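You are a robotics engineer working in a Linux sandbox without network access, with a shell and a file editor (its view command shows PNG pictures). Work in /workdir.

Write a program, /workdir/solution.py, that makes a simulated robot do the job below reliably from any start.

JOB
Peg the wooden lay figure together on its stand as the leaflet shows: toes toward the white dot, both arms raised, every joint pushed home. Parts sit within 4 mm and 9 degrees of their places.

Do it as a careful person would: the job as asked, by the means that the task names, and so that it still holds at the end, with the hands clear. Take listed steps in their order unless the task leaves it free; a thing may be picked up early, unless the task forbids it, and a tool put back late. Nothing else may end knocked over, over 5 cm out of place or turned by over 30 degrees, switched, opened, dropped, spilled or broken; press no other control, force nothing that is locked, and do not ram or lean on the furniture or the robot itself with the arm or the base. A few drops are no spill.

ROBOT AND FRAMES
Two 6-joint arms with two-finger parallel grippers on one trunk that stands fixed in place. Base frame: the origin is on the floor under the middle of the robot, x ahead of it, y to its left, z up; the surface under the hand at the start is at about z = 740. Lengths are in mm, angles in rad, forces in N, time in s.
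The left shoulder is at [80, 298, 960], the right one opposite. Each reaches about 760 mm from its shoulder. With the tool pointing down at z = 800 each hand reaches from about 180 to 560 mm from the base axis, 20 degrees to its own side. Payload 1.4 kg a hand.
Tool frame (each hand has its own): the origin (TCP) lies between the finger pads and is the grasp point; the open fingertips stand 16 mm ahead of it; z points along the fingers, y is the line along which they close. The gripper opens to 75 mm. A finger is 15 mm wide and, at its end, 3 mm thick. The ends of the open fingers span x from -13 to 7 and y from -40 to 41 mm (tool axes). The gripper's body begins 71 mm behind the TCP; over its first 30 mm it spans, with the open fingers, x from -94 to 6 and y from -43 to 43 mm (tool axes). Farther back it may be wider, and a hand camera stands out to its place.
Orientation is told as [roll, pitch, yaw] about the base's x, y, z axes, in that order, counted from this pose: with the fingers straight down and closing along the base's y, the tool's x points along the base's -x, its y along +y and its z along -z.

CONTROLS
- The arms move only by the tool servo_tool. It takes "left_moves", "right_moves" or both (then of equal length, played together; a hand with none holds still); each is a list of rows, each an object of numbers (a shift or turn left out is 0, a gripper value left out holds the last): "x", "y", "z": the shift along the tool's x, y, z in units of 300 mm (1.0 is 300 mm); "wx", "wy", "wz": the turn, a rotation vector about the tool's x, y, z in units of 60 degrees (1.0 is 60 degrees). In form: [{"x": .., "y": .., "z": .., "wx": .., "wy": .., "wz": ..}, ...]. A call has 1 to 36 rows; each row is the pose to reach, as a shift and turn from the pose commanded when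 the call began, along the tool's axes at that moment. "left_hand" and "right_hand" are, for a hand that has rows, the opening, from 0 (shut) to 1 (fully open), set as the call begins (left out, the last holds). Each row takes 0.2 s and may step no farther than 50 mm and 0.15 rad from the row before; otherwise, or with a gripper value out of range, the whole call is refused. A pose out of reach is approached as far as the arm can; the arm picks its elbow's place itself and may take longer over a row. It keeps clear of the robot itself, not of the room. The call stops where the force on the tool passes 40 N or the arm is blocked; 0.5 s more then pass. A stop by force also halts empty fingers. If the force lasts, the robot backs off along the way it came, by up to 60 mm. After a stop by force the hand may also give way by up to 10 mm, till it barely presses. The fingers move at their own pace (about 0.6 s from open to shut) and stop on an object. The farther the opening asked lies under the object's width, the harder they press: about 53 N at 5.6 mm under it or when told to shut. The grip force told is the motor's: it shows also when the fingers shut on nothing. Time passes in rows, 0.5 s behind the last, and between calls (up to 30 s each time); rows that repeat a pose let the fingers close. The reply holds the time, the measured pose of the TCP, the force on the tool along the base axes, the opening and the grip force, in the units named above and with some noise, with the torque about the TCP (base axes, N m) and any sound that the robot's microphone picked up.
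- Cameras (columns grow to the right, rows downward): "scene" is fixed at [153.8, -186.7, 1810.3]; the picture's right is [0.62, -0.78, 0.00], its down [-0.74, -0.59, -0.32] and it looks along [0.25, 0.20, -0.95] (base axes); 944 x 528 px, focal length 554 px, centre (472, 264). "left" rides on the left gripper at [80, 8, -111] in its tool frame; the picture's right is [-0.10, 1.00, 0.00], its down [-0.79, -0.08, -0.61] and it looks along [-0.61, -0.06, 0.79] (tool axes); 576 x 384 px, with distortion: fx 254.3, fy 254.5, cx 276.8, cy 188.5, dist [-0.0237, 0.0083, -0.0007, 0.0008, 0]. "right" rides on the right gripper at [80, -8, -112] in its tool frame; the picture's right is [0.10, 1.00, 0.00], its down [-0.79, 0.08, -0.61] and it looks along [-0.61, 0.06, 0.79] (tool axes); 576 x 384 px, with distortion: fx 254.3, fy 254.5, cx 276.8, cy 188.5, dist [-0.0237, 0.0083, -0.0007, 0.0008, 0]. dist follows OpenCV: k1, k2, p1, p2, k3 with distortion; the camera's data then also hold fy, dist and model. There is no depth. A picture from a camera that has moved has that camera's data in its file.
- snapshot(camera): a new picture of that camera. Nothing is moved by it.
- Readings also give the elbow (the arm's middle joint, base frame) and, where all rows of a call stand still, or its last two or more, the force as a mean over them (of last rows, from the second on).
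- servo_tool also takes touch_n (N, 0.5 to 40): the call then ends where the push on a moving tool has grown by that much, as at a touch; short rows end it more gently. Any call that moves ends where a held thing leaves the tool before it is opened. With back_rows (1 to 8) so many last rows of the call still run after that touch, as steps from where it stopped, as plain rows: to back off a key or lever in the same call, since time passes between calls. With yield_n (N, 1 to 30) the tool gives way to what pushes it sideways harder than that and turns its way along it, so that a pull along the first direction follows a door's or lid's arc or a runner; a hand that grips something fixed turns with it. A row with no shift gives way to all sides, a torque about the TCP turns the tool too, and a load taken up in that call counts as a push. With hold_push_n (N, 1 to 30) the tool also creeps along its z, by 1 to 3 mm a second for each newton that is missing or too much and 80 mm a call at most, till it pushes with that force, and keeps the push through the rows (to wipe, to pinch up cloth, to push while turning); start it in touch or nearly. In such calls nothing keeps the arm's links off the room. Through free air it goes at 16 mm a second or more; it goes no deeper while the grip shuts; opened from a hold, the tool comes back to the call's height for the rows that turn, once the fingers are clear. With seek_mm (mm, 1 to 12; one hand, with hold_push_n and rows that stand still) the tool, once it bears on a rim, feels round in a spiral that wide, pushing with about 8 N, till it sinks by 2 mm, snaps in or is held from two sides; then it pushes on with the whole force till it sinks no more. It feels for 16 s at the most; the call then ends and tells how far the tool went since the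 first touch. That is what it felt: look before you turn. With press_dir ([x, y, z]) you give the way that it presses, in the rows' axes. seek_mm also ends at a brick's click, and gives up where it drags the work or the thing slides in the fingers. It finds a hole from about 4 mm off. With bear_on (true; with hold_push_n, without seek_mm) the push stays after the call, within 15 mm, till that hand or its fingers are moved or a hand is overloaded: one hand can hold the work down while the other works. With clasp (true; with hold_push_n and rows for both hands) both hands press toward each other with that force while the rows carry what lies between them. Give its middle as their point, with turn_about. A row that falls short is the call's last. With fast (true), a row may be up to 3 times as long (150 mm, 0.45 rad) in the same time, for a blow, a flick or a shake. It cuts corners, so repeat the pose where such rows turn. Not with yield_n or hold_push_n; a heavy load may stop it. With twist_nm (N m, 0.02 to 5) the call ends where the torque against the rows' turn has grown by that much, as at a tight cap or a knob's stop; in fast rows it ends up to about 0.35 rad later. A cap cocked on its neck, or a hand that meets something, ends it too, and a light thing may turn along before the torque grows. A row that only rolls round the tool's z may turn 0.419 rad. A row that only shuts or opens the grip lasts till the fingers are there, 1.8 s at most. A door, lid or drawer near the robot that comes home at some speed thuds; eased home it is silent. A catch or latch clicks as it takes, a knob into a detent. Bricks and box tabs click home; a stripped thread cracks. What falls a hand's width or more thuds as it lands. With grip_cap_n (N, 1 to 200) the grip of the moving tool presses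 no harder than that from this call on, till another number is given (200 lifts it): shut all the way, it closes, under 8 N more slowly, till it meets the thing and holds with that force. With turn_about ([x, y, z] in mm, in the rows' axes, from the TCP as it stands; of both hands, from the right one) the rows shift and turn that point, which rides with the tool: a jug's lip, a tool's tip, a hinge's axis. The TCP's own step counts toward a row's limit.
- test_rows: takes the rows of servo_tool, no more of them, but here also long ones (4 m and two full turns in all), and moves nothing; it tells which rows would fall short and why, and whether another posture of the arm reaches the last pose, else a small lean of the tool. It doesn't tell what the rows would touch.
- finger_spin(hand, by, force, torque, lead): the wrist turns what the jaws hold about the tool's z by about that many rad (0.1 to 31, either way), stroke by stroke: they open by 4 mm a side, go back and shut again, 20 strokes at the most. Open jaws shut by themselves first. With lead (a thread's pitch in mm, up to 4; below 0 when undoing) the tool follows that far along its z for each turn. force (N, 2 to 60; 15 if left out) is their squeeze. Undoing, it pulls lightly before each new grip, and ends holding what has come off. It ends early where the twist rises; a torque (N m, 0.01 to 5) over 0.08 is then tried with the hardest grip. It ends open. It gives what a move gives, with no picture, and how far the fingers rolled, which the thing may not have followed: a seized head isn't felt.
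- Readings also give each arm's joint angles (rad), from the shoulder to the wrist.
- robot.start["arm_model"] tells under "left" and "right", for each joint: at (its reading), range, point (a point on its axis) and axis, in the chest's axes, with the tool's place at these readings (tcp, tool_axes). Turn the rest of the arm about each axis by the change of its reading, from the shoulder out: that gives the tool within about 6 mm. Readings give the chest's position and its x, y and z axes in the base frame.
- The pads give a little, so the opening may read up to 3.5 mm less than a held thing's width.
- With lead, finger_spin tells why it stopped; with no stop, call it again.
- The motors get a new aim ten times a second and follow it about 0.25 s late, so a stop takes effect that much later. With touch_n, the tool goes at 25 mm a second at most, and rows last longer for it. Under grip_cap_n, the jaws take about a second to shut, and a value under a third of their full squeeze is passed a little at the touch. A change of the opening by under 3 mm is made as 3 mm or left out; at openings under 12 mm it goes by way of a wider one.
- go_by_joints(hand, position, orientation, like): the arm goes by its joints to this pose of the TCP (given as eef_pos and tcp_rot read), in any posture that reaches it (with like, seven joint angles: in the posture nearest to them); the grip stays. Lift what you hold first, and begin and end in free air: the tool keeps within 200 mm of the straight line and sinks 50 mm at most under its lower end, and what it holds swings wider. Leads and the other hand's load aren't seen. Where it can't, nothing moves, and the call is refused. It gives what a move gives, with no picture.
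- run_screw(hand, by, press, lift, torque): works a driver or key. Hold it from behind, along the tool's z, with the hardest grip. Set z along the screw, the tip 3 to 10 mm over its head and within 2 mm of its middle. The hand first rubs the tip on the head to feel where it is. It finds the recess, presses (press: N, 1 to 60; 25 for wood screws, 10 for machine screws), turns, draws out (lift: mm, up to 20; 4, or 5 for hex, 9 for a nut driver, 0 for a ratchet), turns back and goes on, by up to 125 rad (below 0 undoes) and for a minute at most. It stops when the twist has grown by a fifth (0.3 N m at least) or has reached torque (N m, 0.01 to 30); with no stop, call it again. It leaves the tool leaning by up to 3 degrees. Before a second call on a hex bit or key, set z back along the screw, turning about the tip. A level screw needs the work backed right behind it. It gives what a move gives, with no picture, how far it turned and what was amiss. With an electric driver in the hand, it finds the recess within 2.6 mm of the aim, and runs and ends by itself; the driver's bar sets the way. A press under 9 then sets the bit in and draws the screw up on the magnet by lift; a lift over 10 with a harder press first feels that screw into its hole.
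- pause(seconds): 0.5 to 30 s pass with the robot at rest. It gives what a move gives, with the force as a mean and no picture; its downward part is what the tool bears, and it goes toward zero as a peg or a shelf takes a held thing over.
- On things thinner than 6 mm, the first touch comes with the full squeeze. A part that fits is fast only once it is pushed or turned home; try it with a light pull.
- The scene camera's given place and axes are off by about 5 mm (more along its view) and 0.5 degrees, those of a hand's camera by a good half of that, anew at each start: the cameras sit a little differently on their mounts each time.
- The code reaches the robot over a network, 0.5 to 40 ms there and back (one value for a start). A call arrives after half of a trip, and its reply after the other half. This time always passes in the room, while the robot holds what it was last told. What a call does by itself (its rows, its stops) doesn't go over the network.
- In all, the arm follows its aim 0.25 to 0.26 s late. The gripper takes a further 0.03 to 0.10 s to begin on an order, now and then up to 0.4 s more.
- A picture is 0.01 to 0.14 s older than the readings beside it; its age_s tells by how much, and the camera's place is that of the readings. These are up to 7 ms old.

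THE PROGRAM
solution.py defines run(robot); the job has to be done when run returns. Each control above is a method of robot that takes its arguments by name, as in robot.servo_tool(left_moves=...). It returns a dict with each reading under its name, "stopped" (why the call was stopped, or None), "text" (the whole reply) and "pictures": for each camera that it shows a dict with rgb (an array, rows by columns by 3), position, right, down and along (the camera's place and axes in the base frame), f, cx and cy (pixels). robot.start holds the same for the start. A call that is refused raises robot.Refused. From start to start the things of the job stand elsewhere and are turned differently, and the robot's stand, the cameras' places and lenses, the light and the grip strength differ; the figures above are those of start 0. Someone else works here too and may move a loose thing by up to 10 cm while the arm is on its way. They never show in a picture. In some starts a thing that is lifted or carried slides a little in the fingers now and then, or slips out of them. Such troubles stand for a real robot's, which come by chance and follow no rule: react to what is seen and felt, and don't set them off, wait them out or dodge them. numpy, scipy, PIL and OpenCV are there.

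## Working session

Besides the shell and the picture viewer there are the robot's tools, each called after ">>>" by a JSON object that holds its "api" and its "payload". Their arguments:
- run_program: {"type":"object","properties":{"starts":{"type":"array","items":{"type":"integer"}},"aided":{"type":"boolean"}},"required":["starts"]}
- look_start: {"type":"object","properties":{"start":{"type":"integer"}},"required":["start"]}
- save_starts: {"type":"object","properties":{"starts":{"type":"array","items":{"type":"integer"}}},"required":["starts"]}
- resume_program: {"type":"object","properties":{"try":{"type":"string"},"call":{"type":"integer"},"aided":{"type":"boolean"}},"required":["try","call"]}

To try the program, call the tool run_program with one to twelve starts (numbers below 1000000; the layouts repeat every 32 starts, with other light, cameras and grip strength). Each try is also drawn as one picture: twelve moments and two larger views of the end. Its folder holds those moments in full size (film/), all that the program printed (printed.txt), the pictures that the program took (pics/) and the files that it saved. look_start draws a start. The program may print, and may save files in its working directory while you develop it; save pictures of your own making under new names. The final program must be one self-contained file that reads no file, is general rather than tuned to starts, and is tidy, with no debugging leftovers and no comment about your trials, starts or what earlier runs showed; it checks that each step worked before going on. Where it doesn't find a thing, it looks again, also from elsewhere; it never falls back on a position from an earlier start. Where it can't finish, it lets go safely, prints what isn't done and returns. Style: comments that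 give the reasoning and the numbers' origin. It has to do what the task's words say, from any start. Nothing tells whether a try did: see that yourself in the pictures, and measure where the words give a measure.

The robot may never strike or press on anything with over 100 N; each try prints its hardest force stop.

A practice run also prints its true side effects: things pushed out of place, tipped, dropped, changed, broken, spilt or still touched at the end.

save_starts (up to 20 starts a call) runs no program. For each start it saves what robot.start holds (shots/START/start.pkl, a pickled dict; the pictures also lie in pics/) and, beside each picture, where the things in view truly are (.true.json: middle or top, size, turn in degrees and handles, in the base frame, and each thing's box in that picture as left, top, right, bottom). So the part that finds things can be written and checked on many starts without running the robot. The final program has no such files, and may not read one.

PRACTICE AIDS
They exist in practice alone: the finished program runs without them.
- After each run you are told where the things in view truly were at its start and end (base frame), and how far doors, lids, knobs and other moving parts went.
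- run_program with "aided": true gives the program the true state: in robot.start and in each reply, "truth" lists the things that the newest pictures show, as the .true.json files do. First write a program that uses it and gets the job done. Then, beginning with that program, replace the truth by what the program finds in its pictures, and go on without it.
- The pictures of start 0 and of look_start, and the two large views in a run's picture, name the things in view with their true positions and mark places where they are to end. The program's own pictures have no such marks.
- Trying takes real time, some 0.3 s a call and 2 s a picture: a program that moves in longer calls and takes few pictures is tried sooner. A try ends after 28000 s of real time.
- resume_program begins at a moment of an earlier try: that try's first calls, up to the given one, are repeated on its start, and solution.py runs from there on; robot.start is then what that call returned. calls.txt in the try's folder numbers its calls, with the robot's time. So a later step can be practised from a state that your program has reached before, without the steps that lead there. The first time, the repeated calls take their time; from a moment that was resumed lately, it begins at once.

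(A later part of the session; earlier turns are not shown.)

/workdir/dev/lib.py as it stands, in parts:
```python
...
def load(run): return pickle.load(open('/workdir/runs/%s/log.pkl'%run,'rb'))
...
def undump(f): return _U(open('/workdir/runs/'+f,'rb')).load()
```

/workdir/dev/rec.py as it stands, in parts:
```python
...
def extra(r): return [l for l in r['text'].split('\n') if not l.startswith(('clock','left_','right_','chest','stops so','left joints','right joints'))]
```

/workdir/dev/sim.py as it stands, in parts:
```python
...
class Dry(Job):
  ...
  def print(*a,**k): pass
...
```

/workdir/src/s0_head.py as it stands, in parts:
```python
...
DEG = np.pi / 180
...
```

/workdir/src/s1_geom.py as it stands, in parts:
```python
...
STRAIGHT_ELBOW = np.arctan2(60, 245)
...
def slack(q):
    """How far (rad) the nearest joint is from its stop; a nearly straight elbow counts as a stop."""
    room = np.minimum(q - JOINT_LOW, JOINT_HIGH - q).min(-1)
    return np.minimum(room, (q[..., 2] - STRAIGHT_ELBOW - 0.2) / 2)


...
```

View /workdir/v/a.png

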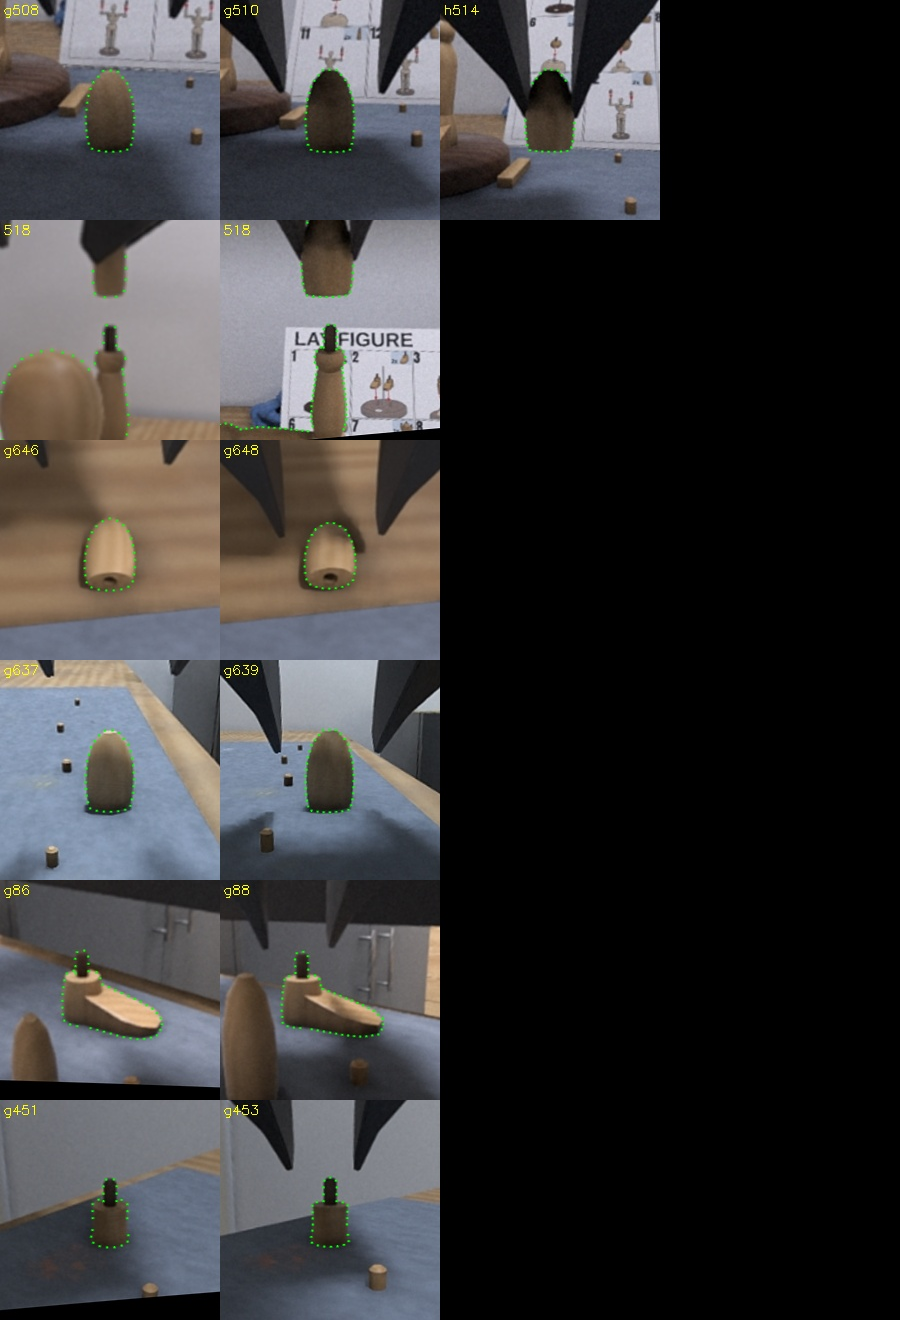

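```bash
cd /workdir; sed -n 88,183p src/s4_shapes.py
```

```text
        self.name, self.period, self.grips = name, period, grips
        self.pieces = [p if isinstance(p, Piece) else Piece(p) for p in pieces]
        self.corners = np.concatenate([p.corners for p in self.pieces])
        self.centre = (self.corners.min(0) + self.corners.max(0)) / 2
        self.radius = norm(self.corners - self.centre).max()
        rests = [turn(1, tilt * DEG) @ turn(2, -azimuth * DEG) for tilt, azimuth in ((0, 0), *lies)]
        # Each resting pose, the upright one first, with its middle over the origin of a level surface.
        self.rests = [placed(M, -np.r_[carry(M, self.centre)[:2], carry(M, self.corners)[:, 2].min()]) for M in rests]

    def balls(self):
        return np.concatenate([p.balls() for p in self.pieces])


X, Y = np.eye(3)[:2]
FOOT = Shape('foot', 2 * np.pi, [(13, X, 19.5, 0), (16, None, 18.5, .5), (29, None, 6, 6)],
             lathe((0, 10), (7, 10), (14, 9.3), (21, 8)),
             np.array([(s * x, -y, k * (16.4 - 0.325 * y)) for s in (1, -1) for k in (0, 1)
                       for x, y in ((8.6, 4.7), (9.8, 18.3), (10.3, 24.5), (9.2, 32.5), (4.3, 38))]),
             peg(0, 21), lies=[(96, 0), (96, 180)])
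SHIN = Shape('shin', 0, [(34, None, 21.4, 0), (55.7, None, 19.4, 1.5)],
             lathe((0, 7), (10, 8.3), (20, 9.7), (30, 10.5), (36, 10.7), (42, 10), (48, 7)),
             bead(55.7, 9.7, 48, 62), peg(0, 62), lies=[(88, 0)])
THIGH = Shape('thigh', 0, [(41, None, 26, 0), (58, None, 22.6, 1.5)],
              lathe((0, 9.1), (12, 10.5), (24, 11.7), (36, 12.9), (46, 13.1), (51, 8.2)),
              bead(58.1, 11.3, 50, 66), peg(0, 66), lies=[(85, 0)])
PELVIS = Shape('pelvis', np.pi, [(16, Y, 36, 0), (16, X, 67, 2), (44, X, 6, 5), (44, Y, 6, 5)],
               lathe((0, 33.5, 17.6), (8, 33.5, 18.1), (20, 33.3, 18), (28, 30.3, 16.4), (36, 22.8, 12.3),
                     sides=32, power=3.), peg(0, 36, True), lies=[(90, 90)])
WAIST = Shape('waist ball', np.pi / 2, [(13, None, 31, 0), (30, X, 6, 4), (30, Y, 6, 4)],
              bead(11, 15.5, 0, 22), peg(0, 22, True), lies=[(116, 0)])
TORSO = Shape('torso', np.pi, [(34, Y, 39.6, 0), (66, None, 6, 3), (10, X, 70, 4)],
              lathe((0, 25.6, 13.7), (10, 31.3, 16), (20, 35.7, 18.2), (30, 39.1, 19.8), (40, 39.9, 19.9), sides=32),
              lathe((40, 20, 19.1), (48, 18.6, 18.2), (54, 15.3, 14.8), (58, 9.2, 9.2)),
              peg(0, 58), peg(32, 40, True, 13.5), peg(-32, 40, True, 13.5), lies=[(84, 90), (107, 90)])
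NECK = Shape('neck', 0, [(12, None, 16, 0), (25, None, 6, 4)],
             lathe((0, 8.9), (6, 7.8)), lathe((6, 7.8), (17, 8)), peg(0, 17), lies=[(93, 0)])
HEAD = Shape('head', 0, [(25, None, 32.6, 0)],
             lathe((0, 8.1), (6, 11.8), (13, 14.7), (21, 16.3), (28, 16.3), (35, 14.2), (41, 9.7), (44, 2.5)),
             lies=[(82, 0)])
ARM = Shape('arm', 2 * np.pi, [(11, None, 22, 0), ((19, 0, 10), Y, 17.8, .3), ((53, 0, 10.5), None, 20.8, 1.5),
                               ((53, 0, 25), None, 6, 4)],
            bead(8.6, 11.1, 0, 19.6), bead(9.5, 10.4, 0, 17.2, 53),
            lathe((8, 7.5), (19, 8.9), (32, 8), (46, 6.6), sides=16)[:, [2, 0, 1]] + [0, 0, 9.5],
            peg(53, 17.2), lies=[(113, 90), (113, -90)])
FOREARM = Shape('forearm', 0, [(14, None, 17, 0), (40, None, 14.4, 1.5)],
                lathe((0, 7), (8, 8.6), (16, 8.4), (26, 7.1), (34, 6.1)), bead(39.9, 7.2, 34, 44),
                peg(0, 44), lies=[(93, 0)])
HAND = Shape('hand', np.pi, [(height, turn(2, angle * DEG)[:3, 0], size * width, extra + cost)
                             for height, size, extra in ((15, 1, 0), (23, .93, 1))
                             for angle, width, cost in ((0, 22.4, 0), (90, 14.2, 0), (15, 22, 1.3), (-15, 22, 1.3))],
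             lathe((0, 9.8, 6.2), (6, 10.9, 7.1), (14, 11.2, 7.1), (23, 10.2, 6.6), (30, 8.1, 5.3), (36, 3.3, 2.1)),
             lies=[(96, 90)])
STAND = Shape('stand', 2 * np.pi, [], Piece(lathe((0, 64), (13.5, 64), (18, 59), (20, 52), sides=48), OTHER),
              Piece(lathe((20, 1.95), (187, 1.95), sides=8), OTHER), peg(19, 20, True, 10), peg(-19, 20, True, 10))
STAND.balls = np.r_[[(0, 0, z, 2.5) for z in range(21, 187, 3)], [(x, 0, 26, 5) for x in (19, -19)]]

# The leaflet's steps in their order: the part, the step that it sits on (None: the stand), its place
# there and its turn. Steps of the same shape may be done in either order.
STEPS = [(FOOT, None, (19, 0, 20), 0), (FOOT, None, (-19, 0, 20), 0),
         (SHIN, 0, (0, 0, 21), 0), (SHIN, 1, (0, 0, 21), 0),
         (THIGH, 2, (0, 0, 62), 0), (THIGH, 3, (0, 0, 62), 0),
         (PELVIS, None, (0, 0, 169), 0), (WAIST, 6, (0, 0, 36), 0), (TORSO, 7, (0, 0, 22), 0),
         (NECK, 8, (0, 0, 58), 0), (HEAD, 9, (0, 0, 17), 0),
         (ARM, 8, (32, 0, 40), 0), (ARM, 8, (-32, 0, 40), np.pi),
         (FOREARM, 11, (53, 0, 17.2), 0), (FOREARM, 12, (53, 0, 17.2), 0),
         (HAND, 13, (0, 0, 44), 0), (HAND, 14, (0, 0, 44), 0)]
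SHAPES = list(dict.fromkeys(step[0] for step in STEPS))


class Body:
    """A shape somewhere, with the spread (mm and degrees, in the board's axes) of what is known of its pose.

    A rare stance has to fit the pictures better than a plain one, by its doubt."""

    def __init__(self, shape, pose, spread=(2, 2, .6, 1, 1, 6), doubt=0.):
        self.shape, self.pose, self.spread, self.doubt = shape, pose, np.array(spread, float), doubt
        self.support = self.points = 0

    @property
    def centre(self):
        return carry(self.pose, self.shape.centre)

    @property
    def balls(self):
        return moved_balls(self.pose, self.shape.balls)

    @property
    def tilt(self):
        return np.arccos(np.clip(self.pose[2, 2], -1, 1))


def moved_balls(M, balls):
    return np.c_[carry(M, balls[:, :3]), balls[:, 3]]
```

```bash
cd /workdir; for r in runs/01[789]_* runs/029* runs/030*; do python3 dev/sum.py ${r#runs/} 2>/dev/null | grep -A1 -E "^[0-9]+ hand[LR]" | grep -v "^--" | grep -E "hand[LR]|TROUBLE" | cut -c1-90 | sed "s/^/${r#runs/} /"; done; grep -B1 -A5 "^PICK foot left.*pitch 52" runs/030_start5/out.txt | cut -c1-170 | head -8;  grep -A5 "^PICK neck right" runs/030_start10/out.txt | cut -c1-170 | head -6; grep -A6 "^PICK head left" runs/030_start0/out.txt | cut -c1-170 | head -6;
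```

```text
019_start13 685 handL p45 w21 =20.4 [0.1 -1.4 0.5 -1.1 -0.5 -1.3] 0.87 put down 
019_start13 700 handL p52 w21 =20.7 [0.2 -0.3 -0.2 1.2 -0.4 -1.8] 0.83 S16: 2.4,-1.0,15 -1.5,1.2,16 -0
019_start13 735 handR p52 w19
019_start13 TROUBLE the fingers closed to 11.1 mm on the hand, not to 19 call 743 t 1058 [-35 82 395] 
019_start13 768 handR p52 w21 =20.4 [-0.5 -9.1 0.9 -5.1 2.9 10] 0.86 put down 
019_start13 783 handR p52 w19
019_start13 TROUBLE the fingers closed to 9.0 mm on the hand, not to 19 call 791 t 1148 [-259 362 253]
019_start13 816 handR p52 w19 =18.3 [-2.9 4.3 0.7 -0.2 -0.8 -0] 0.89 S15: 0.5,-0.6,16 0.4,-2.9,10 1.4,
019_start9 535 handR p45 w21 =20.6 [-0.3 0.2 0.2 3 0.2 2.7] 0.90 S15: 0.8,1.7,14 -1.0,1.2,18 0.7,-0.5
019_start9 564 handL p52 w21 =19.2 [0.3 1.4 0.1 1 -0.2 -0.2] 0.86 S16: -1.3,1.4,14 -1.3,0.2,16 0.1,0.
029_start2 707 handL p52 w20 =20.3 [0.5 0.4 1.4 1.8 -1.5 -0.7] 0.78 S16: -0.4,0.5,16 0.6,0.4,8 0.5,-0
029_start2 742 handL p98 w22 =20.6 [-0.3 -1.3 0.5 -1 -0.3 -4.9] 0.84 S15: -1.0,1.5,17 2nd -2.5,2.1,17
030_start0 722 handL p52 w21 =18.5 [-0 2.1 -1.1 -0.2 0.8 -0.1] 0.85 S16: 0.8,-0.6,17 0.5,-0.4,7 0.2,-
030_start0 751 handR p52 w20 =18.3 [-0.6 -0.3 -0.2 1.7 2.3 -2.5] 0.80 S15: -0.2,0.2,15 -0.3,-0.4,6 -0
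030_start1 584 handL p52 w20 =18.4 [0.7 -0.2 -0.2 0.8 -2.5 2.2] 0.91 S16: 1.2,0.8,15 0.5,-0.1,6 0.5,0
030_start1 618 handR p52 w21 =18.7 [0.3 1.3 -0.9 -0.5 -1.4 -0.7] 0.88 put down 
030_start1 634 handL p52 w21
030_start1 TROUBLE the fingers closed to 0.0 mm on the hand, not to 21 call 643 t 869 [-180 31 77] [-
030_start1 675 handL p98 w22 =20.9 [-0.1 -1.1 0 0.1 -0.6 2.7] 0.85 S15: -0.2,-0.5,15 -0.4,-0.1,6 -0.6
030_start10 746 handR p45 w21 =20.9 [-0.1 -3.7 5.4 0.6 -0.3 0.7] 0.85 S15: 1.2,-0.8,17 0.8,-0.1,18 0.1
030_start10 783 handR p52 w22 =20.2 [-0.3 0.3 0.6 -0.5 -0.5 1.9] 0.90 put down 
030_start10 798 handR p52 w22 =20.2 [-0.3 -0.3 -0.6 -0.6 0.1 1.3] 0.90 put down 
030_start10 813 handR p52 w20 =20.5 [-0.2 -0.4 0.2 0.5 0.3 2.6] 0.90 S16: -0.9,-0.6,14 2.1,-0.5,24 1.7
030_start10 TROUBLE the right arm does not reach call 860 t 1052 [-36 177 355] [-7 86 345]
030_start4 506 handR p52 w21 =19.1 [0.1 0.9 0.2 1.8 -0.7 1.6] 0.91 S15:
030_start4 TROUBLE the hand has left the right hand call 520 t 704 [-38 30 393] [-7 -84 376]
030_start4 644 handL p111 w21
030_start4 TROUBLE the fingers closed to 0.0 mm on the hand, not to 21 call 653 t 968 [133 307 59] [8
030_start4 760 handL p141 w22 =20.8 [0.6 -0.6 -0.3 2.6 -3.1 6.4] 0.82
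030_start5 667 handL p45 w21 =20.8 [-0.2 0.6 -0.2 -0.7 0.6 2.7] 0.90 S16: 0.1,-0.1,18 0.1,-0.1,7 -0.3
030_start5 TROUBLE the left arm does not reach call 696 t 1013 [-2 84 349] [-70 -34 344]
030_start5 697 handR p0 w21 =20.8 [0.2 1.3 0.1 1.1 -0.6 1.3] 0.88 put down 
030_start5 712 handR p45 w21 =20.8 [0.3 -0.1 0.5 -0.3 -0.5 0.4] 0.90 S15: 0.7,-0.7,16 0.9,-0.0,8 0.3,
030_start6 629 handR p52 w13 =13.2 [0.9 -0.1 0.5 0 0.2 -1.3] 0.81 put down 
030_start6 645 handR p52 w13 =13.2 [0.3 -0.1 -0 -0 1.1 -0.3] 0.88 S15: 3.2,0.2,16 0.3,-2.1,18 1.1,-0.
030_start6 683 handL p38 w21 =20.7 [-0.1 -0.4 0.8 -0.3 0.9 0.9] 0.73 S16: 0.9,-0.4,16 0.5,0.3,5 0.3,0
   truth wais(-19 -118 17 y5 t0) fore(-98 -54 28 y126 t0) foot(-14 -19 36 y-91 t0)
PICK foot left [-182. -180.   16.] pitch 52 w 6/26 cost 12.8 call 83 t 128
   sight [ 1.3  0.6  0.6  0.2 -0.7 -0.6] drift [ 0.6  0.1 -0.1 -0.   0.1 -0. ] 0.75 91
   sight [ 0.6  0.3 -0.2 -0.1 -0.5  0.4] drift [ 0.7  0.2 -0.3 -0.   0.1 -0. ] 0.91 100
   truth foot(-182 -180 16 y-164 t0)
TROUBLE the fingers closed to 0.0 mm on the foot, not to 6 call 93 t 146 [-156. -172.   89.] [-144. -314.  247.]
STOCK 4 views; wanted ['foot'] lost [] found 1 foot(-179 -181 t1 s0.67) call 112 t 198
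--
PICK neck right [-23. 335.  14.] pitch 52 w 6/26 cost 8.6 call 448 t 541
   sight [-1.   0.1 -0.3  0.5  0.5  0. ] drift [-0.2 -0.2 -0.   0.  -0.   0. ] 0.90 53
   sight [ 1.3 -0.6 -0.4 -0.2  0.5  0. ] drift [-0.4  0.1 -0.1 -0.  -0.   0. ] 0.92 60
   truth neck(-23 335 14 y136 t0)
TROUBLE the fingers closed to 14.1 mm on the neck, not to 6 call 458 t 562 [-318.  511.  257.] [-49. 311.  77.]
STOCK 4 views; wanted ['neck'] lost [] found 1 neck(-23 333 t1 s0.96) call 468 t 579
PICK head left [-174.   78.   23.] pitch 52 w 33/53 cost 0.0 call 479 t 650
   sight [-0.2  3.  -1.   0.1  2.   0. ] drift [-0.3 -0.2  0.3  0.1 -0.1  0.1] 0.87 79
   sight [-0.1 -0.8  0.1 -0.4  0.7 -0. ] drift [-0.3 -0.2  0.3  0.1 -0.   0.1] 0.93 89
   truth head(-176 80 22 y-172 t0)
TROUBLE the head has left the left hand call 488 t 672 [-174.   85.   60.] [-236. -465.  243.]
AUDIT call 503 t 703 unseated [] loose 6
```

```bash
cd /workdir; grep -n -A22 "^def slack" src/s1_geom.py; grep -n "LIMITS" src/*.py | head; cat > dev/t12.py <<'E'
from lib import *
for run,n,h in (('030_start10',860,'right'),('030_start5',696,'left'),('030_start0',529,'right')):
    L=load(run)
    for e in L[n-3:n+3]:
        r=e['r']
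        if h+'_joint angles' in r: print(run,e['n'],e['kind'],np.round(r[h+'_eef_pos']),np.round(r[h+'_joint angles'],2),r[h+'_grip_width'],r['stopped'])
E
cd dev; python3 t12.py; grep -A14 "SEAT 8" ../runs/030_start0/out.txt | cut -c1-190 | head -8
```

```text
129:def slack(q):
130-    """How far (rad) the nearest joint is from its stop; a nearly straight elbow counts as a stop."""
131-    room = np.minimum(q - JOINT_LOW, JOINT_HIGH - q).min(-1)
132-    return np.minimum(room, (q[..., 2] - STRAIGHT_ELBOW - 0.2) / 2)
133-
134-
135-def jacobian(q, point=None):
136-    """Shift (mm) of a point of the tool and turn (rad) per rad of each joint, in the root's axes."""
137-    frames = link_frames(q)
138-    point = frames[-1][..., :3, 3] if point is None else point
139-    axes = [F[..., :3, axis] for F, (axis, _) in zip(frames, CHAIN)]
140-    return np.stack([np.concatenate([np.cross(a, point - F[..., :3, 3]), a], -1)
141-                     for a, F in zip(axes, frames)], -1)
142-
143-
144-def weight_torque(q):
145-    """Roughly what each joint carries (N m); the calibration finds how far that bends it."""
146-    frames = link_frames(q)
147-    torque = np.zeros(q.shape)
148-    for last, centre, kg in ((1, (0, 0, 130), 1.2), (2, (-50, 0, 120), 1.), (4, (0, 0, 0), .7), (5, (0, 0, 90), .7)):
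149-        point = (frames[last] @ np.r_[centre, 1.])[..., :3]
150-        for j in range(1, last + 1):
151-            lever = np.cross(point - frames[j][..., :3, 3], -UP)
030_start10 857 servo_tool [ 552.  -33. 1100.] [0.57 0.64 0.   0.72 0.9  1.87 0.23] 20.5 None
030_start10 860 servo_tool [ 552.  -32. 1100.] [0.57 0.64 0.   0.72 0.9  1.87 0.23] 33.4 None
030_start10 861 servo_tool [ 552.  -32. 1100.] [0.57 0.64 0.   0.72 0.9  1.87 0.23] 33.4 None
030_start10 862 servo_tool [ 538.  -35. 1132.] [0.58 0.7  0.   0.47 1.09 1.89 0.24] 33.4 None
030_start5 693 servo_tool [ 413.   21. 1098.] [0.8  0.42 0.   0.93 1.23 2.06 0.6 ] 20.8 None
030_start5 696 servo_tool [ 413.   20. 1098.] [0.8  0.41 0.   0.94 1.22 2.06 0.6 ] 33.8 None
030_start5 697 servo_tool [ 400.   22. 1131.] [0.82 0.49 0.   0.67 1.43 2.08 0.62] 33.8 None
030_start5 698 servo_tool [ 400.   21. 1130.] [0.82 0.49 0.   0.67 1.43 2.08 0.62] 33.8 None
030_start0 527 servo_tool [320. 220. 797.] [ 1.1   1.35  0.    0.38  1.11  1.31 -1.05] 52.4 None
030_start0 528 servo_tool [313. 206. 784.] [ 1.09  1.34  0.    0.45  1.12  1.31 -1.05] 52.6 None
030_start0 529 servo_tool [315. 208. 783.] [ 1.09  1.36  0.    0.4   1.13  1.31 -1.06] 31.8 None
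030_start0 531 servo_tool [319.  90. 815.] [ 0.96  0.56  0.    1.89  0.07  1.5  -0.07] 31.6 None
   SEAT 8 call 360 t 486
     e [-1.3 -0.4 22.6 -0.   2.7 -0.2] 0.84 par [-0.1  0.2 -0.1 -0.1  0.5  0. ] 0.96 F [-5. -2. -3.] tell [34, 24]  true-est [-1. -1. -1.]
     e [ 2.4 -1.6 13.2  0.  -0.2 -0. ] 0.78 par [ 0.   0.9  0.1 -0.2  0.1 -0. ] 0.93 F [6. 2. 1.] tell [30, 26]  true-est [ 0. -1. -0.]
     e [ 2.6 -0.1 22.9  0.6  0.2  0.5] 0.52 par [-0.3  0.3 -0.1 -0.2 -0.2 -0. ] 0.42 F [-4. -3. -2.] tell [34, 24]  true-est [-1. -4. -2.]
     e [ 2.1 -1.6 22.6  0.5  0.7  0.3] 0.69 par [-0.1  0.1  0.   0.   0.3  0. ] 0.93 F [-4. -3. -2.] tell [34, 22] 2nd true-est [-1. -2. -1.]
   truth foot(-14 19 36 y-90 t0) foot(-14 -19 36 y-90 t0) shin(0 19 78 y-59 t0) shin(0 -19 78 y-58 t0) thig(0 19 142 y-68 t0) thig(0 -20 142 y38 t0) thig(0 20 142 y-68 t0) thig(0 -19 142 y38
TROUBLE the right arm stopped in row 4 (right hand): the force on the tool passed its limit at 40 N (the readings are from after the stop); the commanded pose is now the measured one call 37
   hold change [ 1.2 -0.1 -1.1  0.3 -3.6  0.3] 0.66
```

```bash
cd /workdir; ls runs/030_start0/s0379*; awk '/SEAT 6/{f=1} f{print} /PICK/{if(f)exit}' runs/030_start10/out.txt | cut -c1-150 | head -45
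```

```text
runs/030_start0/s0379_08.jpg
   SEAT 6 call 291 t 394
     e [-1.6 -2.5 32.4  0.2  0.3  0.5] 0.81 par [ 0.1 -0.1 -0.   0.   0.   0. ] 0.86 F [-2.  0. -0.] tell [45, 20]  true-est [-0.  1.  1.]
     e [-0.9 -2.9 23.5 -0.1  0.  -0.7] 0.85 par [ 0.8  0.2 -0.  -0.1  0.2 -0. ] 0.55 F [-1. -0.  1.] tell [46, 23]  true-est [3. 1. 1.]
     e [-0.3 -0.6 21.6 -0.2 -0.2  0.4] 0.81 par [ 0.4  0.1 -0.  -0.   0.1 -0. ] 0.59 F [-2. -1. -1.] tell [46, 23]  true-est [1. 1. 1.]
     e [-2.3  3.2 17.7  1.5  0.6 -0. ] 0.83 par [ 0.1 -0.   0.   0.  -0.  -0. ] 0.61 F [-1. -1.  4.] tell [64, 24]  true-est [1. 1. 0.]
     e [-1.2  0.6 18.   1.1  0.3  0.4] 0.85 par [ 0.  -0.1 -0.   0.  -0.  -0. ] 0.57 F [4. 2. 2.] tell [59, 24]  true-est [2. 1. 0.]
     e [ 3.8 -0.4 17.8  1.2  0.6 -0.4] 0.86 par [-1.2 -0.3 -0.   0.1 -0.3 -0. ] 0.86 F [1. 1. 1.] tell [61, 23]  true-est [-0. -0.  0.]
     e [ 0.3 -2.1 21.3 -0.1 -0.1  0.4] 0.83 par [ 0. -0. -0.  0.  0. -0.] 0.55 F [-3. -2. -0.] tell [47, 23]  true-est [ 2.  1. -0.]
     e [-0.  -1.2 22.5  0.3  0.2 -0.1] 0.76 par [ 0. -0. -0.  0. -0. -0.] 0.56 F [-2. -0.  0.] tell [46, 23]  true-est [2. 1. 1.]
     e [-1.4  2.3 17.6  1.   0.5 -0.4] 0.76 par [ 0. -0.  0. -0.  0. -0.] 0.64 F [-1. -0.  4.] tell [63, 24]  true-est [1. 1. 0.]
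     e [-0.4  0.7 17.9  1.1  0.5  0.1] 0.84 par [ 0. -0.  0.  0. -0. -0.] 0.58 F [-1. -1.  0.] tell [59, 24]  true-est [1. 1. 0.]
     e [ 0.1 -0.7 18.   1.1  0.5  0.1] 0.83 par [ 0. -0.  0.  0. -0. -0.] 0.63 F [ 0.  0. -0.] tell [57, 24]  true-est [2. 1. 0.]
     e [ 1.2 -2.1 21.3 -0.3 -0.3  0.6] 0.75 par [-0.1 -0.  -0.  -0.   0.  -0. ] 0.61 F [-3. -2. -1.] tell [47, 23]  true-est [ 2.  1. -0.]
     e [ 1.3 -5.  21.  -0.7 -0.4 -0.2] 0.66 par [-0.2  1.2 -0.  -0.4 -0.   0. ] 0.73 F [-3. -2. -1.] tell [49, 25] 2nd true-est [1. 2. 1.]
     e [-0.4 -1.1 23.  -0.5 -0.4 -1.3] 0.76 par [-0.1  0.3 -0.   0.   0.1 -0. ] 0.77 F [0. 0. 2.] tell [48, 26]  true-est [2. 2. 1.]
     e [ 0.6  5.8 17.8  1.2  0.5  0.2] 0.82 par [-1.1 -1.1 -0.   0.4 -0.3  0. ] 0.91 F [1. 2. 3.] tell [64, 33]  true-est [-1. -0.  0.]
     e [ 2.2  1.9 17.7  0.7  0.5 -0.6] 0.83 par [-0.3 -0.3 -0.   0.1 -0.  -0. ] 0.91 F [-2. -0.  0.] tell [63, 31]  true-est [-0.  0.  0.]
     e [ 2.3  1.7 17.7  1.2  0.1 -0.8] 0.81 par [-0.1 -0.1 -0.   0.   0.   0. ] 0.91 F [2. 1. 4.] tell [63, 32]  true-est [0. 1. 0.]
     e [ 1.2  1.1 22.5  0.5  0.2  0.1] 0.82 par [-1.1 -1.1 -0.   0.4 -0.3  0. ] 0.86 F [-1. -1.  1.] tell [49, 25]  true-est [-0.  0.  1.]
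     e [-0.3 -1.6 20.6 -0.3 -0.1  0.2] 0.83 par [-0.1 -0.2 -0.   0.1  0.   0. ] 0.91 F [-2. -2. -0.] tell [47, 26]  true-est [-0. -0.  1.]
     e [-0.5 -0.7 14.5  0.5  0.1  0.4] 0.80 par [-0. -0. -0.  0.  0.  0.] 0.88 F [ 0. -0.  0.] tell [70, 35]  true-est [-0. -1.  1.]
     e [-0.6 -0.4  0.   0.1  0.2 -0.6] 0.81 par [ 0.   0.   0.   0.1  0.  -0. ] 0.89 F [-1.  0.  1.] tell [49, 26]  true-est [-0.  0.  0.]
     e [-0.4  0.1 -0.  -0.4 -0.3  0.4] 0.89 par [-0.1  0.   0.   0.   0.1  0. ] 0.85  true-est [-0. -1.  0.]
   truth foot(-14 19 36 y-90 t0) foot(-14 -19 36 y-90 t0) shin(0 -19 78 y-160 t0) shin(0 19 78 y44 t0) thig(0 19 142 y84 t0) thig(0 -19 142 y-109 t0) 
PICK waist ball right [-199.  -54.   16.] pitch 38 w 6/26 cost 8.4 call 367 t 457
```

```bash
cd /workdir; python3 - <<'E'
import cv2,numpy as np
a=cv2.imread('/workdir/runs/030_start10/s0367_06.jpg');b=cv2.imread('/workdir/runs/030_start0/s0379_08.jpg')
cv2.imwrite('/workdir/v/a.png',np.vstack([a[:440],b]))
E
sed -n 1,112p src/s5_fit.py
```

```text
# ---------------------------------------------------------------------------------------------
# Fitting shapes to pictures by their outlines
# ---------------------------------------------------------------------------------------------

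def outline(view, body, spacing):
    """Points (own frame) on the outline of the body's pieces, their outward normals in the picture,
    and the number of the piece that each lies on."""
    found = []
    for k, piece in enumerate(body.shape.pieces):
        uv = view.project(carry(body.pose, piece.corners))
        a = cv2.convexHull(uv.astype(np.float32), returnPoints=False)[:, 0]
        b = np.roll(a, -1)
        sides = uv[b] - uv[a]
        run = np.r_[0, np.cumsum(norm(sides))]
        count = int(np.clip(run[-1] / spacing, 8, 150))
        at = (np.arange(count) + 0.5) * run[-1] / count
        side = np.clip(np.searchsorted(run, at) - 1, 0, len(a) - 1)
        t = ((at - run[side]) / np.maximum(np.diff(run)[side], 1e-9))[:, None]
        found.append((piece.corners[a[side]] * (1 - t) + piece.corners[b[side]] * t,
                      unit(sides[side, ::-1] * [1, -1]), np.full(count, k)))
    return [np.concatenate(column) for column in zip(*found)]


def in_sight(view, points, finish, others, own=None, pieces=None):
    """Which outline points nothing hides, and which of them have no wood of a part right behind."""
    eye = view.pose[:3, 3]
    seen = view.inside(view.project(points), 3) & (view.local(points)[:, 2] > 30)
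    clear = np.ones(len(points), bool)
    rays = unit(points - eye)
    for body in others:
        if norm(np.cross(rays, body.centre - eye)).min() > body.shape.radius + 2:
            continue
        back = inv(body.pose)
        own_eye, own_points = carry(back, eye), carry(back, points)
        for k, piece in enumerate(body.shape.pieces):
            at = piece.crossing(own_eye, own_points, 0.4 if body is own else 1.)
            if body is own:
                at[pieces == k] = np.inf
            seen &= at > 1
            if piece.finish == WOOD:
                clear &= np.isinf(at) | (finish != WOOD)
    return seen, seen & clear


def visible_outline(view, body, others, spacing=2.5):
    """The part of the body's outline that should show as an edge: points, normals and finishes."""
    points, normals, pieces = outline(view, body, spacing)
    finish = np.array([p.finish for p in body.shape.pieces])[pieces]
    around = [body] + [b for b in others if b is not body] + view.screens
    keep = in_sight(view, carry(body.pose, points), finish, around, body, pieces)[1]
    return points[keep], normals[keep], finish[keep]


def find_edges(view, uv, normals, reach):
    """How far (pixels) along each normal the best edge lies, and its strength. A change of colour
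    counts more than one of brightness, which a shadow makes too."""
    offsets = np.arange(-reach - 1, reach + 1.01, 0.5)
    profile = sample(view.smooth, uv[:, None] + offsets[:, None] * normals[:, None])
    change = (profile[:, 2:] - profile[:, :-2]) * np.sqrt(80 / (profile.mean((1, 2), keepdims=True) + 10))
    grey = change.mean(2, keepdims=True)
    strength = np.sqrt(grey[..., 0] ** 2 + 4 * ((change - grey) ** 2).sum(2))
    return peak_offset(strength * np.exp(-(offsets[1:-1] / (2 * reach)) ** 2), offsets[1:-1])


def fit(bodies, views, others=(), reaches=(5, 3.5, 2.5, 1.5, 1.5), keep_views=False):
    """Moves the bodies and the views, each within its spread, until the outlines lie on edges.

    Each body gets its support (the share of its visible outline that lies on an edge) and the number
    of points that this rests on."""
    things = list(bodies) + list(views)
    starts = [thing.pose for thing in things]
    axes = [np.kron(np.eye(2), body.pose[:3, :3]) / body.spread[:, None] for body in bodies]
    priors = [A.T @ A for A in axes] + [np.linalg.inv(view.cov) for view in views]
    for reach in reaches:
        H = block_diag(*priors)
        pull = np.concatenate([P @ gap(thing.pose, start) for P, thing, start in zip(priors, things, starts)])
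        hits = [[np.zeros(0, bool)] for _ in bodies]
        for (i, body), (j, view) in itertools.product(enumerate(bodies), enumerate(views, len(bodies))):
            if not view.shows(body.centre, body.shape.radius):
                continue
            points, normals, _ = visible_outline(view, body, list(bodies) + list(others))
            if len(points) < 6:
                continue
            local = view.local(carry(body.pose, points))
            uv = view.pixels(local)
            miss, strength = find_edges(view, uv, normals, reach)
            # Neighbouring points share their errors, hence the factor; an edge on the ground has a shadow.
            weight = (strength > 4) * (abs(miss) < reach) / (3 * ((0.1 + 0.15 * reach) ** 2 + miss ** 2))
            weight *= np.where(carry(body.pose, points)[:, 2] < 1.5, 0.3, 1)
            push = np.einsum('ni,nij->nj', normals, view.flow(local)) @ view.pose[:3, :3].T @ body.pose[:3, :3]
            J = np.c_[push, np.cross(points, push) * DEG, np.einsum('ni,nij->nj', normals, view.own_flow(local))]
            # An outline may come out 2 % or 0.3 pixels too large or small; that says little about distance.
            swell = np.c_[0.02 * ((uv - view.project(body.centre)) * normals).sum(1), np.full(len(uv), 0.3)]
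            weighed = J.T * weight
            weighed -= weighed @ swell @ np.linalg.solve(swell.T * weight @ swell + np.eye(2), swell.T * weight)
            at = np.r_[6 * i:6 * i + 6, 6 * j:6 * j + 6]
            H[np.ix_(at, at)] += weighed @ J
            pull[at] += weighed @ miss
            hits[i].append((strength > 4) & (abs(miss) < 0.8))
        cov = np.linalg.inv(H)
        for thing, step in zip(things, (cov @ pull).reshape(-1, 6)):
            thing.pose = thing.pose @ motion(step)
    for i, body in enumerate(bodies):
        found = np.concatenate(hits[i])
        body.support, body.points = found.sum() / (len(found) + 5), len(found)
    for j, view in enumerate(views, len(bodies)):
        if keep_views:
            view.cov = cov[6 * j:6 * j + 6, 6 * j:6 * j + 6]
        else:
            view.pose = starts[j]
```

View /workdir/v/a.png

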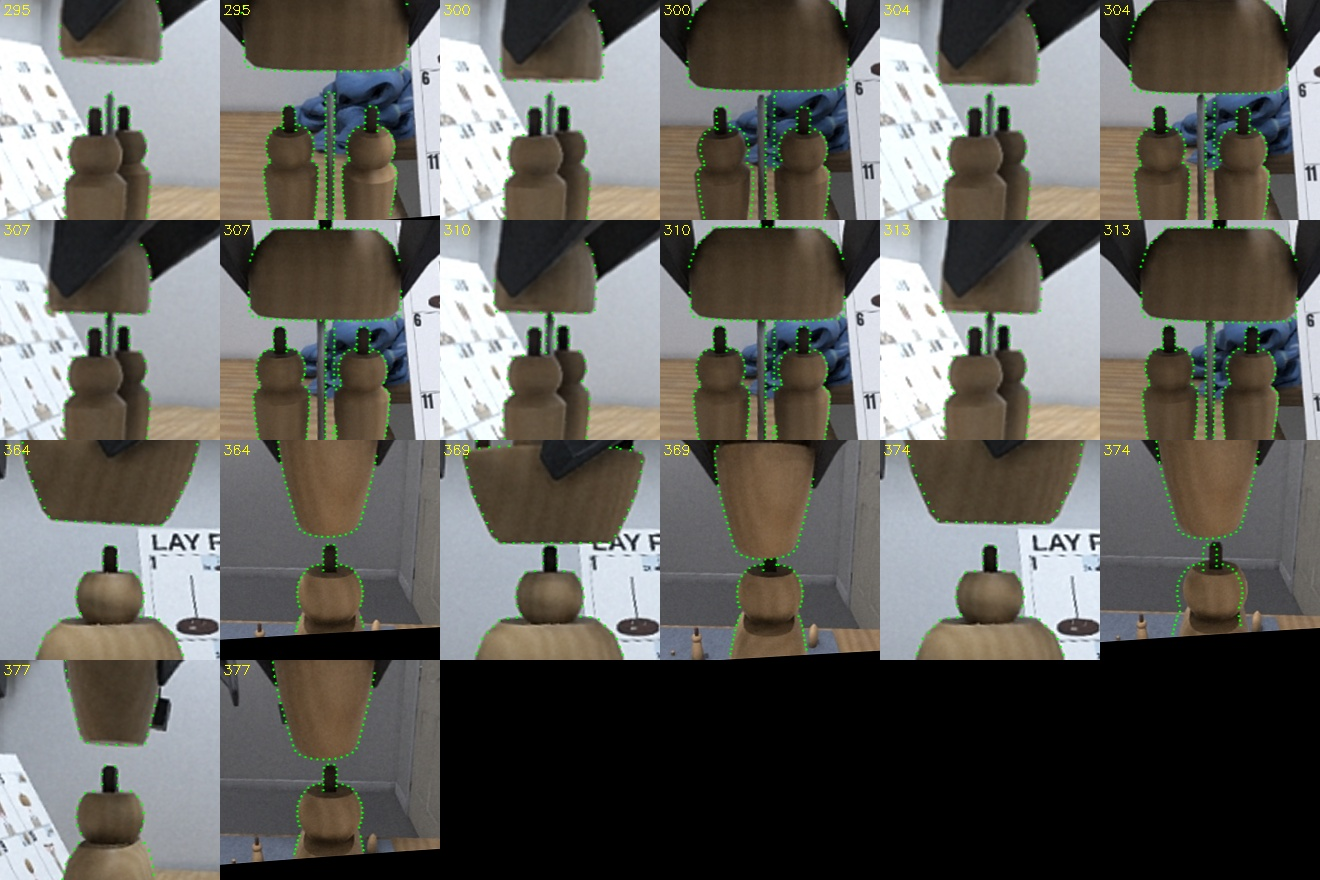

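```bash
cd /workdir; cat > dev/t12.py <<'E'
from lib import *
L=load('030_start0')
for e in L[361:382]:
    r=e['r'];h='right'
    if h+'_joint angles' in r: print(e['n'],e['kind'],[k[0]+str(len(v)) for k,v in e['kw'].items() if k.endswith('moves')],np.round(r[h+'_eef_pos'],1),np.round(r[h+'_joint angles'],3),r[h+'_force'],r['right_torque'],'L',np.round(r['left_eef_pos']),r['left_force'],r['stopped'] and 'STOP')
e=L[379];print(np.array([[r[k] for k in ('x','y','z','wx','wy','wz')] for r in e['kw']['right_moves']])*[300,300,300,60,60,60]);print(extra(e['r']) if 0 else [l[:250] for l in e['r']['text'].split('\n') if not l.startswith(('clock','left_','right_','chest','left joints','right joints'))])
E
cd dev; python3 t12.py; grep -n -A28 "^def refit" ../src/s5s_search.py; grep -n "THERE =" ../src/*.py
```

```text
361 servo_tool ['r17'] [ 503.7   74.5 1056.9] [ 0.51  0.81  0.    0.67  0.86  0.68 -0.67] [-5.3, -2.0, -2.9] [-0.01, 0.01, -0.07] L [ 255.  391. 1001.] [1.5, 0.3, 0.3] None
362 servo_tool ['l15'] [ 503.3   74.3 1056. ] [ 0.51  0.82  0.    0.67  0.86  0.68 -0.67] [1.0, 0.3, -0.3] [0.02, -0.02, -0.01] L [ 416.   82. 1021.] [0.2, 0.4, 1.4] None
365 servo_tool ['r5'] [ 506.    74.8 1056.9] [ 0.52  0.87  0.    0.54  0.96  0.72 -0.7 ] [-5.3, -2.7, -3.2] [0.01, 0.0, -0.05] L [ 416.   83. 1022.] [0.5, -0.8, 1.7] None
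366 servo_tool ['r5'] [ 506.2   74.8 1056.3] [ 0.52  0.89  0.    0.51  0.98  0.72 -0.7 ] [-5.0, -1.7, -2.4] [0.0, -0.05, -0.02] L [ 416.   83. 1021.] [0.5, -0.1, 0.4] None
367 servo_tool ['r5'] [ 505.4   73.5 1049.1] [ 0.51  0.88  0.    0.55  0.97  0.72 -0.7 ] [5.7, 2.5, 1.4] [-0.05, 0.04, -0.02] L [ 416.   83. 1021.] [0.5, 0.2, 0.8] None
370 servo_tool ['r5'] [ 509.1   76.  1059.4] [ 0.52  0.93  0.    0.43  1.02  0.72 -0.71] [-3.0, -1.4, -1.4] [-0.01, -0.04, -0.03] L [ 416.   83. 1021.] [0.8, -0.9, 1.0] None
371 servo_tool ['r5'] [ 507.4   75.5 1053.7] [ 0.52  0.92  0.    0.46  1.01  0.72 -0.7 ] [-0.7, 0.3, -3.0] [-0.02, 0.01, -0.08] L [ 416.   83. 1021.] [-0.8, 0.6, 1.6] None
372 servo_tool ['r5'] [ 506.9   75.3 1058.7] [ 0.52  0.92  0.    0.45  1.02  0.72 -0.7 ] [-4.2, -2.6, -2.4] [-0.03, 0.0, -0.04] L [ 416.   83. 1021.] [-1.0, -0.4, 0.6] None
375 servo_tool ['l22'] [ 507.7   75.7 1059. ] [ 0.52  0.92  0.    0.44  1.01  0.72 -0.7 ] [-3.6, -1.7, -1.2] [-0.03, 0.01, -0.07] L [ 483.  169. 1022.] [-3.3, -0.3, 0.0] None
378 servo_tool ['r5'] [ 509.5   82.4 1042.9] [ 0.52  0.97  0.    0.4   1.02  0.72 -0.69] [2.6, 0.6, -0.4] [0.0, 0.0, 0.02] L [ 484.  169. 1024.] [-0.4, 0.1, -0.9] STOP
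379 pause [] [ 509.8   82.6 1043.3] [ 0.52  0.96  0.    0.42  1.01  0.72 -0.69] [5.1, 2.6, 0.9] [-0.01, -0.01, -0.04] L [ 484.  169. 1024.] [-1.5, 0.0, 0.4] None
381 servo_tool ['r36'] [411.7 -45.7 839.4] [0.81 0.5  0.   1.87 0.36 2.25 0.95] [2.6, 2.1, -1.9] [0.01, 0.07, 0.07] L [ 484.  169. 1024.] [-1.0, 0.0, -1.4] None
108:def refit(body, views, others, keep_views=False):
109-    """Fits a body; where that fails, once more from the best pose within twice its spread."""
110-    before, wide = body.pose, Body(body.shape, body.pose, 2 * body.spread)
111-    fit([body], views, others)
112-    if body.support < 0.65:
113-        scatter_search(wide, views)
114-        wide.spread = body.spread
115-        fit([wide], views, [other for other in others if other is not body])
116-        if wide.support > body.support + 0.1:
117-            body.pose = wide.pose
118-    fit([body], views, others, (2.5, 1.5), keep_views)
119-    if not body.shape.period:
120-        body.pose = body.pose @ turn(2, -gap(before, body.pose)[5] * DEG)
121-
122-
123-def find_leaflet(views):
124-    """The leaflet's pose, by the step from white to not white along its lower and side edges."""
125-    rim = np.array([(0, y, 0, 0, 0, 1) for y in range(-195, 196, 30)] +
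126-                   [(0, s * 210, z, 0, -s, 0) for z in range(10, 130, 15) for s in (1, -1)])
127-    points = np.r_[rim[:, :3] + 3 * rim[:, 3:], rim[:, :3] - 3 * rim[:, 3:]]
128-    whites = [np.where(view.covered, np.nan, np.log(view.smooth.min(2) + 10)) for view in views]
129-    best = np.zeros(3)
130-    for steps in ((6, 8, 2.5), (1.5, 1, .5)):
131-        options = best + grid(range(-4, 5), range(-14, 15), range(-3, 4)) * steps
132-        poses = placed(turn(2, options[:, 2] * DEG), LEAFLET[:3, 3] + options * [1, 1, 0]) @ placed(LEAFLET, 0)
133-        contrast = 0
134-        for view, white in zip(views, whites):
135-            uv = view.project(carry(poses, points))
136-            inner, outer = np.split(np.where(view.inside(uv), sample(white, uv), np.nan), 2, 1)
../src/s5s_search.py:11:THERE = 0.5Traceback (most recent call last):
  File "/workdir/dev/t12.py", line 6, in <module>
    e=L[379];print(np.array([[r[k] for k in ('x','y','z','wx','wy','wz')] for r in e['kw']['right_moves']])*[300,300,300,60,60,60]);print(extra(e['r']) if 0 else [l[:250] for l in e['r']['text'].split('\n') if not l.startswith(('clock','left_','right_','chest','left joints','right joints'))])
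                                                                                   ~~~~~~~^^^^^^^^^^^^^^^
KeyError: 'right_moves'
```

```bash
cd /workdir; cat > dev/t12.py <<'E'
from lib import *
L=load('030_start0');p=None
for n in (365,366,367,370,371,372,378):
    e=L[n];print(n,(np.array([[r[k] for k in ('x','y','z','wx','wy','wz')] for r in e['kw']['right_moves']])*[300,300,300,60,60,60])[[0,2,3]].round(1).tolist())
print([l[:250] for l in e['r']['text'].split('\n') if not l.startswith(('clock','left_','right_','chest','left joints','right joints'))])
s=undump('030_start0/call0379.pkl') if os.path.exists('/workdir/runs/030_start0/call0379.pkl') else None
print(sorted(glob.glob('/workdir/runs/030_start0/call03*.pkl')))
s=undump('030_start0/call0380.pkl');h=s.hands[1];print(h.friction/DEG,h.cal.play/DEG,h.joints,h.reading,STRAIGHT_ELBOW,slack(h.joints),h.cal.x)
E
cd dev; python3 t12.py; sed -n 95,134p ../src/s1_geom.py
```

```text
365 [[9.6, 0.1, 5.7, 0.8, 4.3, 1.0], [0.2, -2.3, 1.2, 0.7, 2.3, -0.7], [0.2, -3.2, 0.3, 0.7, 2.1, -1.0]]
366 [[9.1, 4.5, 5.7, 0.1, 2.2, 3.3], [-0.1, 0.9, 0.9, 0.0, 0.2, 0.3], [0.0, 0.0, 0.0, 0.0, 0.0, 0.0]]
367 [[10.4, 4.8, 6.2, -0.0, 2.3, 3.5], [-0.1, 0.9, 0.9, 0.0, 0.2, 0.3], [0.0, 0.0, 0.0, 0.0, 0.0, 0.0]]
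370 [[7.4, 2.0, 5.5, 0.2, 2.1, 3.3], [-2.8, -1.0, 0.5, 0.0, 0.0, 0.3], [-2.7, -1.9, -0.4, 0.0, -0.1, -0.1]]
371 [[9.3, 3.8, 5.5, 0.2, 2.2, 3.2], [-0.1, 0.9, 0.9, 0.0, 0.2, 0.3], [0.0, 0.0, 0.0, 0.0, 0.0, 0.0]]
372 [[10.1, 4.0, 5.8, 0.2, 2.3, 3.4], [0.2, 1.3, 0.9, -0.1, 0.2, 0.4], [0.2, 0.4, -0.0, -0.1, -0.0, 0.1]]
378 [[7.8, 0.7, 7.4, 0.8, 2.4, 2.9], [0.1, -1.9, 3.4, 0.4, 0.5, 0.3], [0.1, -2.9, 2.5, 0.4, 0.3, -0.0]]
['stops so far: 1, the hardest at 40 N', 'stopped in row 4 (right hand): the force on the tool passed its limit at 40 N (the readings are from after the stop); the commanded pose is now the measured one']
['/workdir/runs/030_start0/call0320.pkl', '/workdir/runs/030_start0/call0336.pkl', '/workdir/runs/030_start0/call0352.pkl', '/workdir/runs/030_start0/call0380.pkl', '/workdir/runs/030_start0/call0388.pkl']
[[ 0.09  0.04  0.27  0.44  0.82  0.56]
 [ 0.01  0.35 -0.19  0.5   0.61  0.58]] [0.07 0.05 0.02 0.02 0.06 0.09] [ 0.52  0.97  0.43  1.07 -0.83 -0.71] [ 0.52  0.96  0.43  1.01 -0.85 -0.7   0.25 -1.    1.    0.89  0.28 -0.96] 0.2401710078601731 -0.00468207950848773 [ 26.13 -28.27  -4.1   -0.33  -0.63   0.37   0.    -0.08  -0.     3.52   1.33  -0.9    0.05   0.02   0.4    0.84   0.07   0.05   0.    -0.02   0.06   0.09  -0.25   0.65
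  -0.13  -0.13   0.05  -0.03]
STRAIGHT_ELBOW = np.arctan2(60, 245)
SIDE = {'left': 1, 'right': -1}


def link_frames(q):
    """The frames of the six joints and of the tool, from the arm's root."""
    frames, M = [], np.eye(4)
    for j, (axis, offset) in enumerate(CHAIN):
        M = M @ shift(*offset) @ turn(axis, q[..., j])
        frames.append(M)
    return frames + [M @ shift(*WRIST_TO_TCP)]


def forward(q):
    return link_frames(q)[-1]


def backward(M):
    """The elbow-up joints for a tool pose; out of reach the elbow comes out straight."""
    wrist = M[..., :3, 3] - M[..., :3, :3] @ WRIST_TO_TCP
    q1 = np.arctan2(wrist[..., 1], wrist[..., 0])
    R = turn(2, -q1) @ M
    q5 = -np.arcsin(np.clip(R[..., 1, 2], -1, 1))
    pitch = np.arctan2(R[..., 0, 2], R[..., 2, 2]) % (2 * np.pi)
    R = turn(0, -q5) @ turn(1, -pitch) @ R
    out = np.hypot(wrist[..., 0], wrist[..., 1]) - 20 - 74 * np.sin(pitch)
    up = wrist[..., 2] - 74 * np.cos(pitch)
    upper, fore = 264, np.hypot(60, 245)
    bend = np.arccos(np.clip((out ** 2 + up ** 2 - upper ** 2 - fore ** 2) / (2 * upper * fore), -1, 1))
    q2 = np.arctan2(out, up) - np.arctan2(fore * np.sin(bend), upper + fore * np.cos(bend))
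    q3 = bend + STRAIGHT_ELBOW
    return np.stack([q1, q2, q3, pitch - q2 - q3, q5, np.arctan2(R[..., 1, 0], R[..., 0, 0])], -1)


def slack(q):
    """How far (rad) the nearest joint is from its stop; a nearly straight elbow counts as a stop."""
    room = np.minimum(q - JOINT_LOW, JOINT_HIGH - q).min(-1)
    return np.minimum(room, (q[..., 2] - STRAIGHT_ELBOW - 0.2) / 2)
```

```bash
cd /workdir; cat dev/replay.py; sed -n 1,60p src/s2_view.py | grep -n -A8 "def flow\|def own_flow\|def local"; grep -n -A8 "^def peak_offset" src/*.py; ls runs/030_start10/pics | wc -l
```

```text
exec(open('/workdir/dev/lib.py').read())
import json
class Aid(Job): pass
def picture(f):
    d=json.load(open(f[:-4]+'.json'));d['rgb']=cv2.imread(f)[...,::-1].copy();return d
def rebuild(run,pkl,a,b):
    """state at pkl, and views of calls a..b (numbered as in the log)"""
    s=undump('%s/call%04d.pkl'%(run,pkl));L=load(run);V=[]
    snaps=[e for e in L if e['kind']=='snapshot'];F=sorted(f for f in glob.glob('/workdir/runs/%s/pics/*.png'%run) if not f.split('/')[-1].startswith('000'))[-len(snaps):]
    k=0
    for e in L[1:]:
        if e['kind']=='snapshot':
            f=F[k];k+=1
            if a<=e['n']<=b and e['kw']['camera']!='scene':
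                assert e['kw']['camera'] in f,(f,e['n'])
                V.append(s.look(s.hands[e['kw']['camera']=='right'],picture(f)))
        elif pkl<e['n']<=b and 'left_grip_width' in e['r']:
            for h in s.hands: h.note(e['r'])
    return s,V
def overlay(v,c,bodies,r=70,n=300):
    im,P=crop(v,np.array(c,float),r,n);im=im.copy()
    for b,col in zip(bodies,[(0,255,0),(255,0,0),(0,128,255),(255,255,0)]*5):
        for p in P(carry(b.pose,visible_outline(v,b,[],1.5)[0])): cv2.circle(im,tuple(int(x) for x in p),1,col,-1)
    return im
28:    def local(self, points, pose=None):
29-        pose = self.pose if pose is None else pose
30-        return (np.asarray(points, float) - pose[:3, 3]) @ pose[:3, :3]
31-
32-    def pixels(self, local):
33-        flat = local[..., :2] / np.maximum(local[..., 2:], 1.)
34-        x, y = flat[..., 0], flat[..., 1]
35-        k1, k2, p1, p2, _ = self.dist
36-        r2 = np.minimum(x * x + y * y, 3.)
src/s3_calib.py:24:def peak_offset(strength, offsets):
src/s3_calib.py-25-    """Where along each row the strength peaks, by a parabola through the top three, and how high."""
src/s3_calib.py-26-    k = np.clip(strength.argmax(1), 1, len(offsets) - 2)
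src/s3_calib.py-27-    a, b, c = (strength[np.arange(len(k)), k + i] for i in (-1, 0, 1))
src/s3_calib.py-28-    step = np.clip(0.5 * (a - c) / np.minimum(a - 2 * b + c, -1e-9), -1, 1)
src/s3_calib.py-29-    return offsets[k] + step * (offsets[1] - offsets[0]), b
src/s3_calib.py-30-
src/s3_calib.py-31-
src/s3_calib.py-32-def fit_mount(view, side):
842
```

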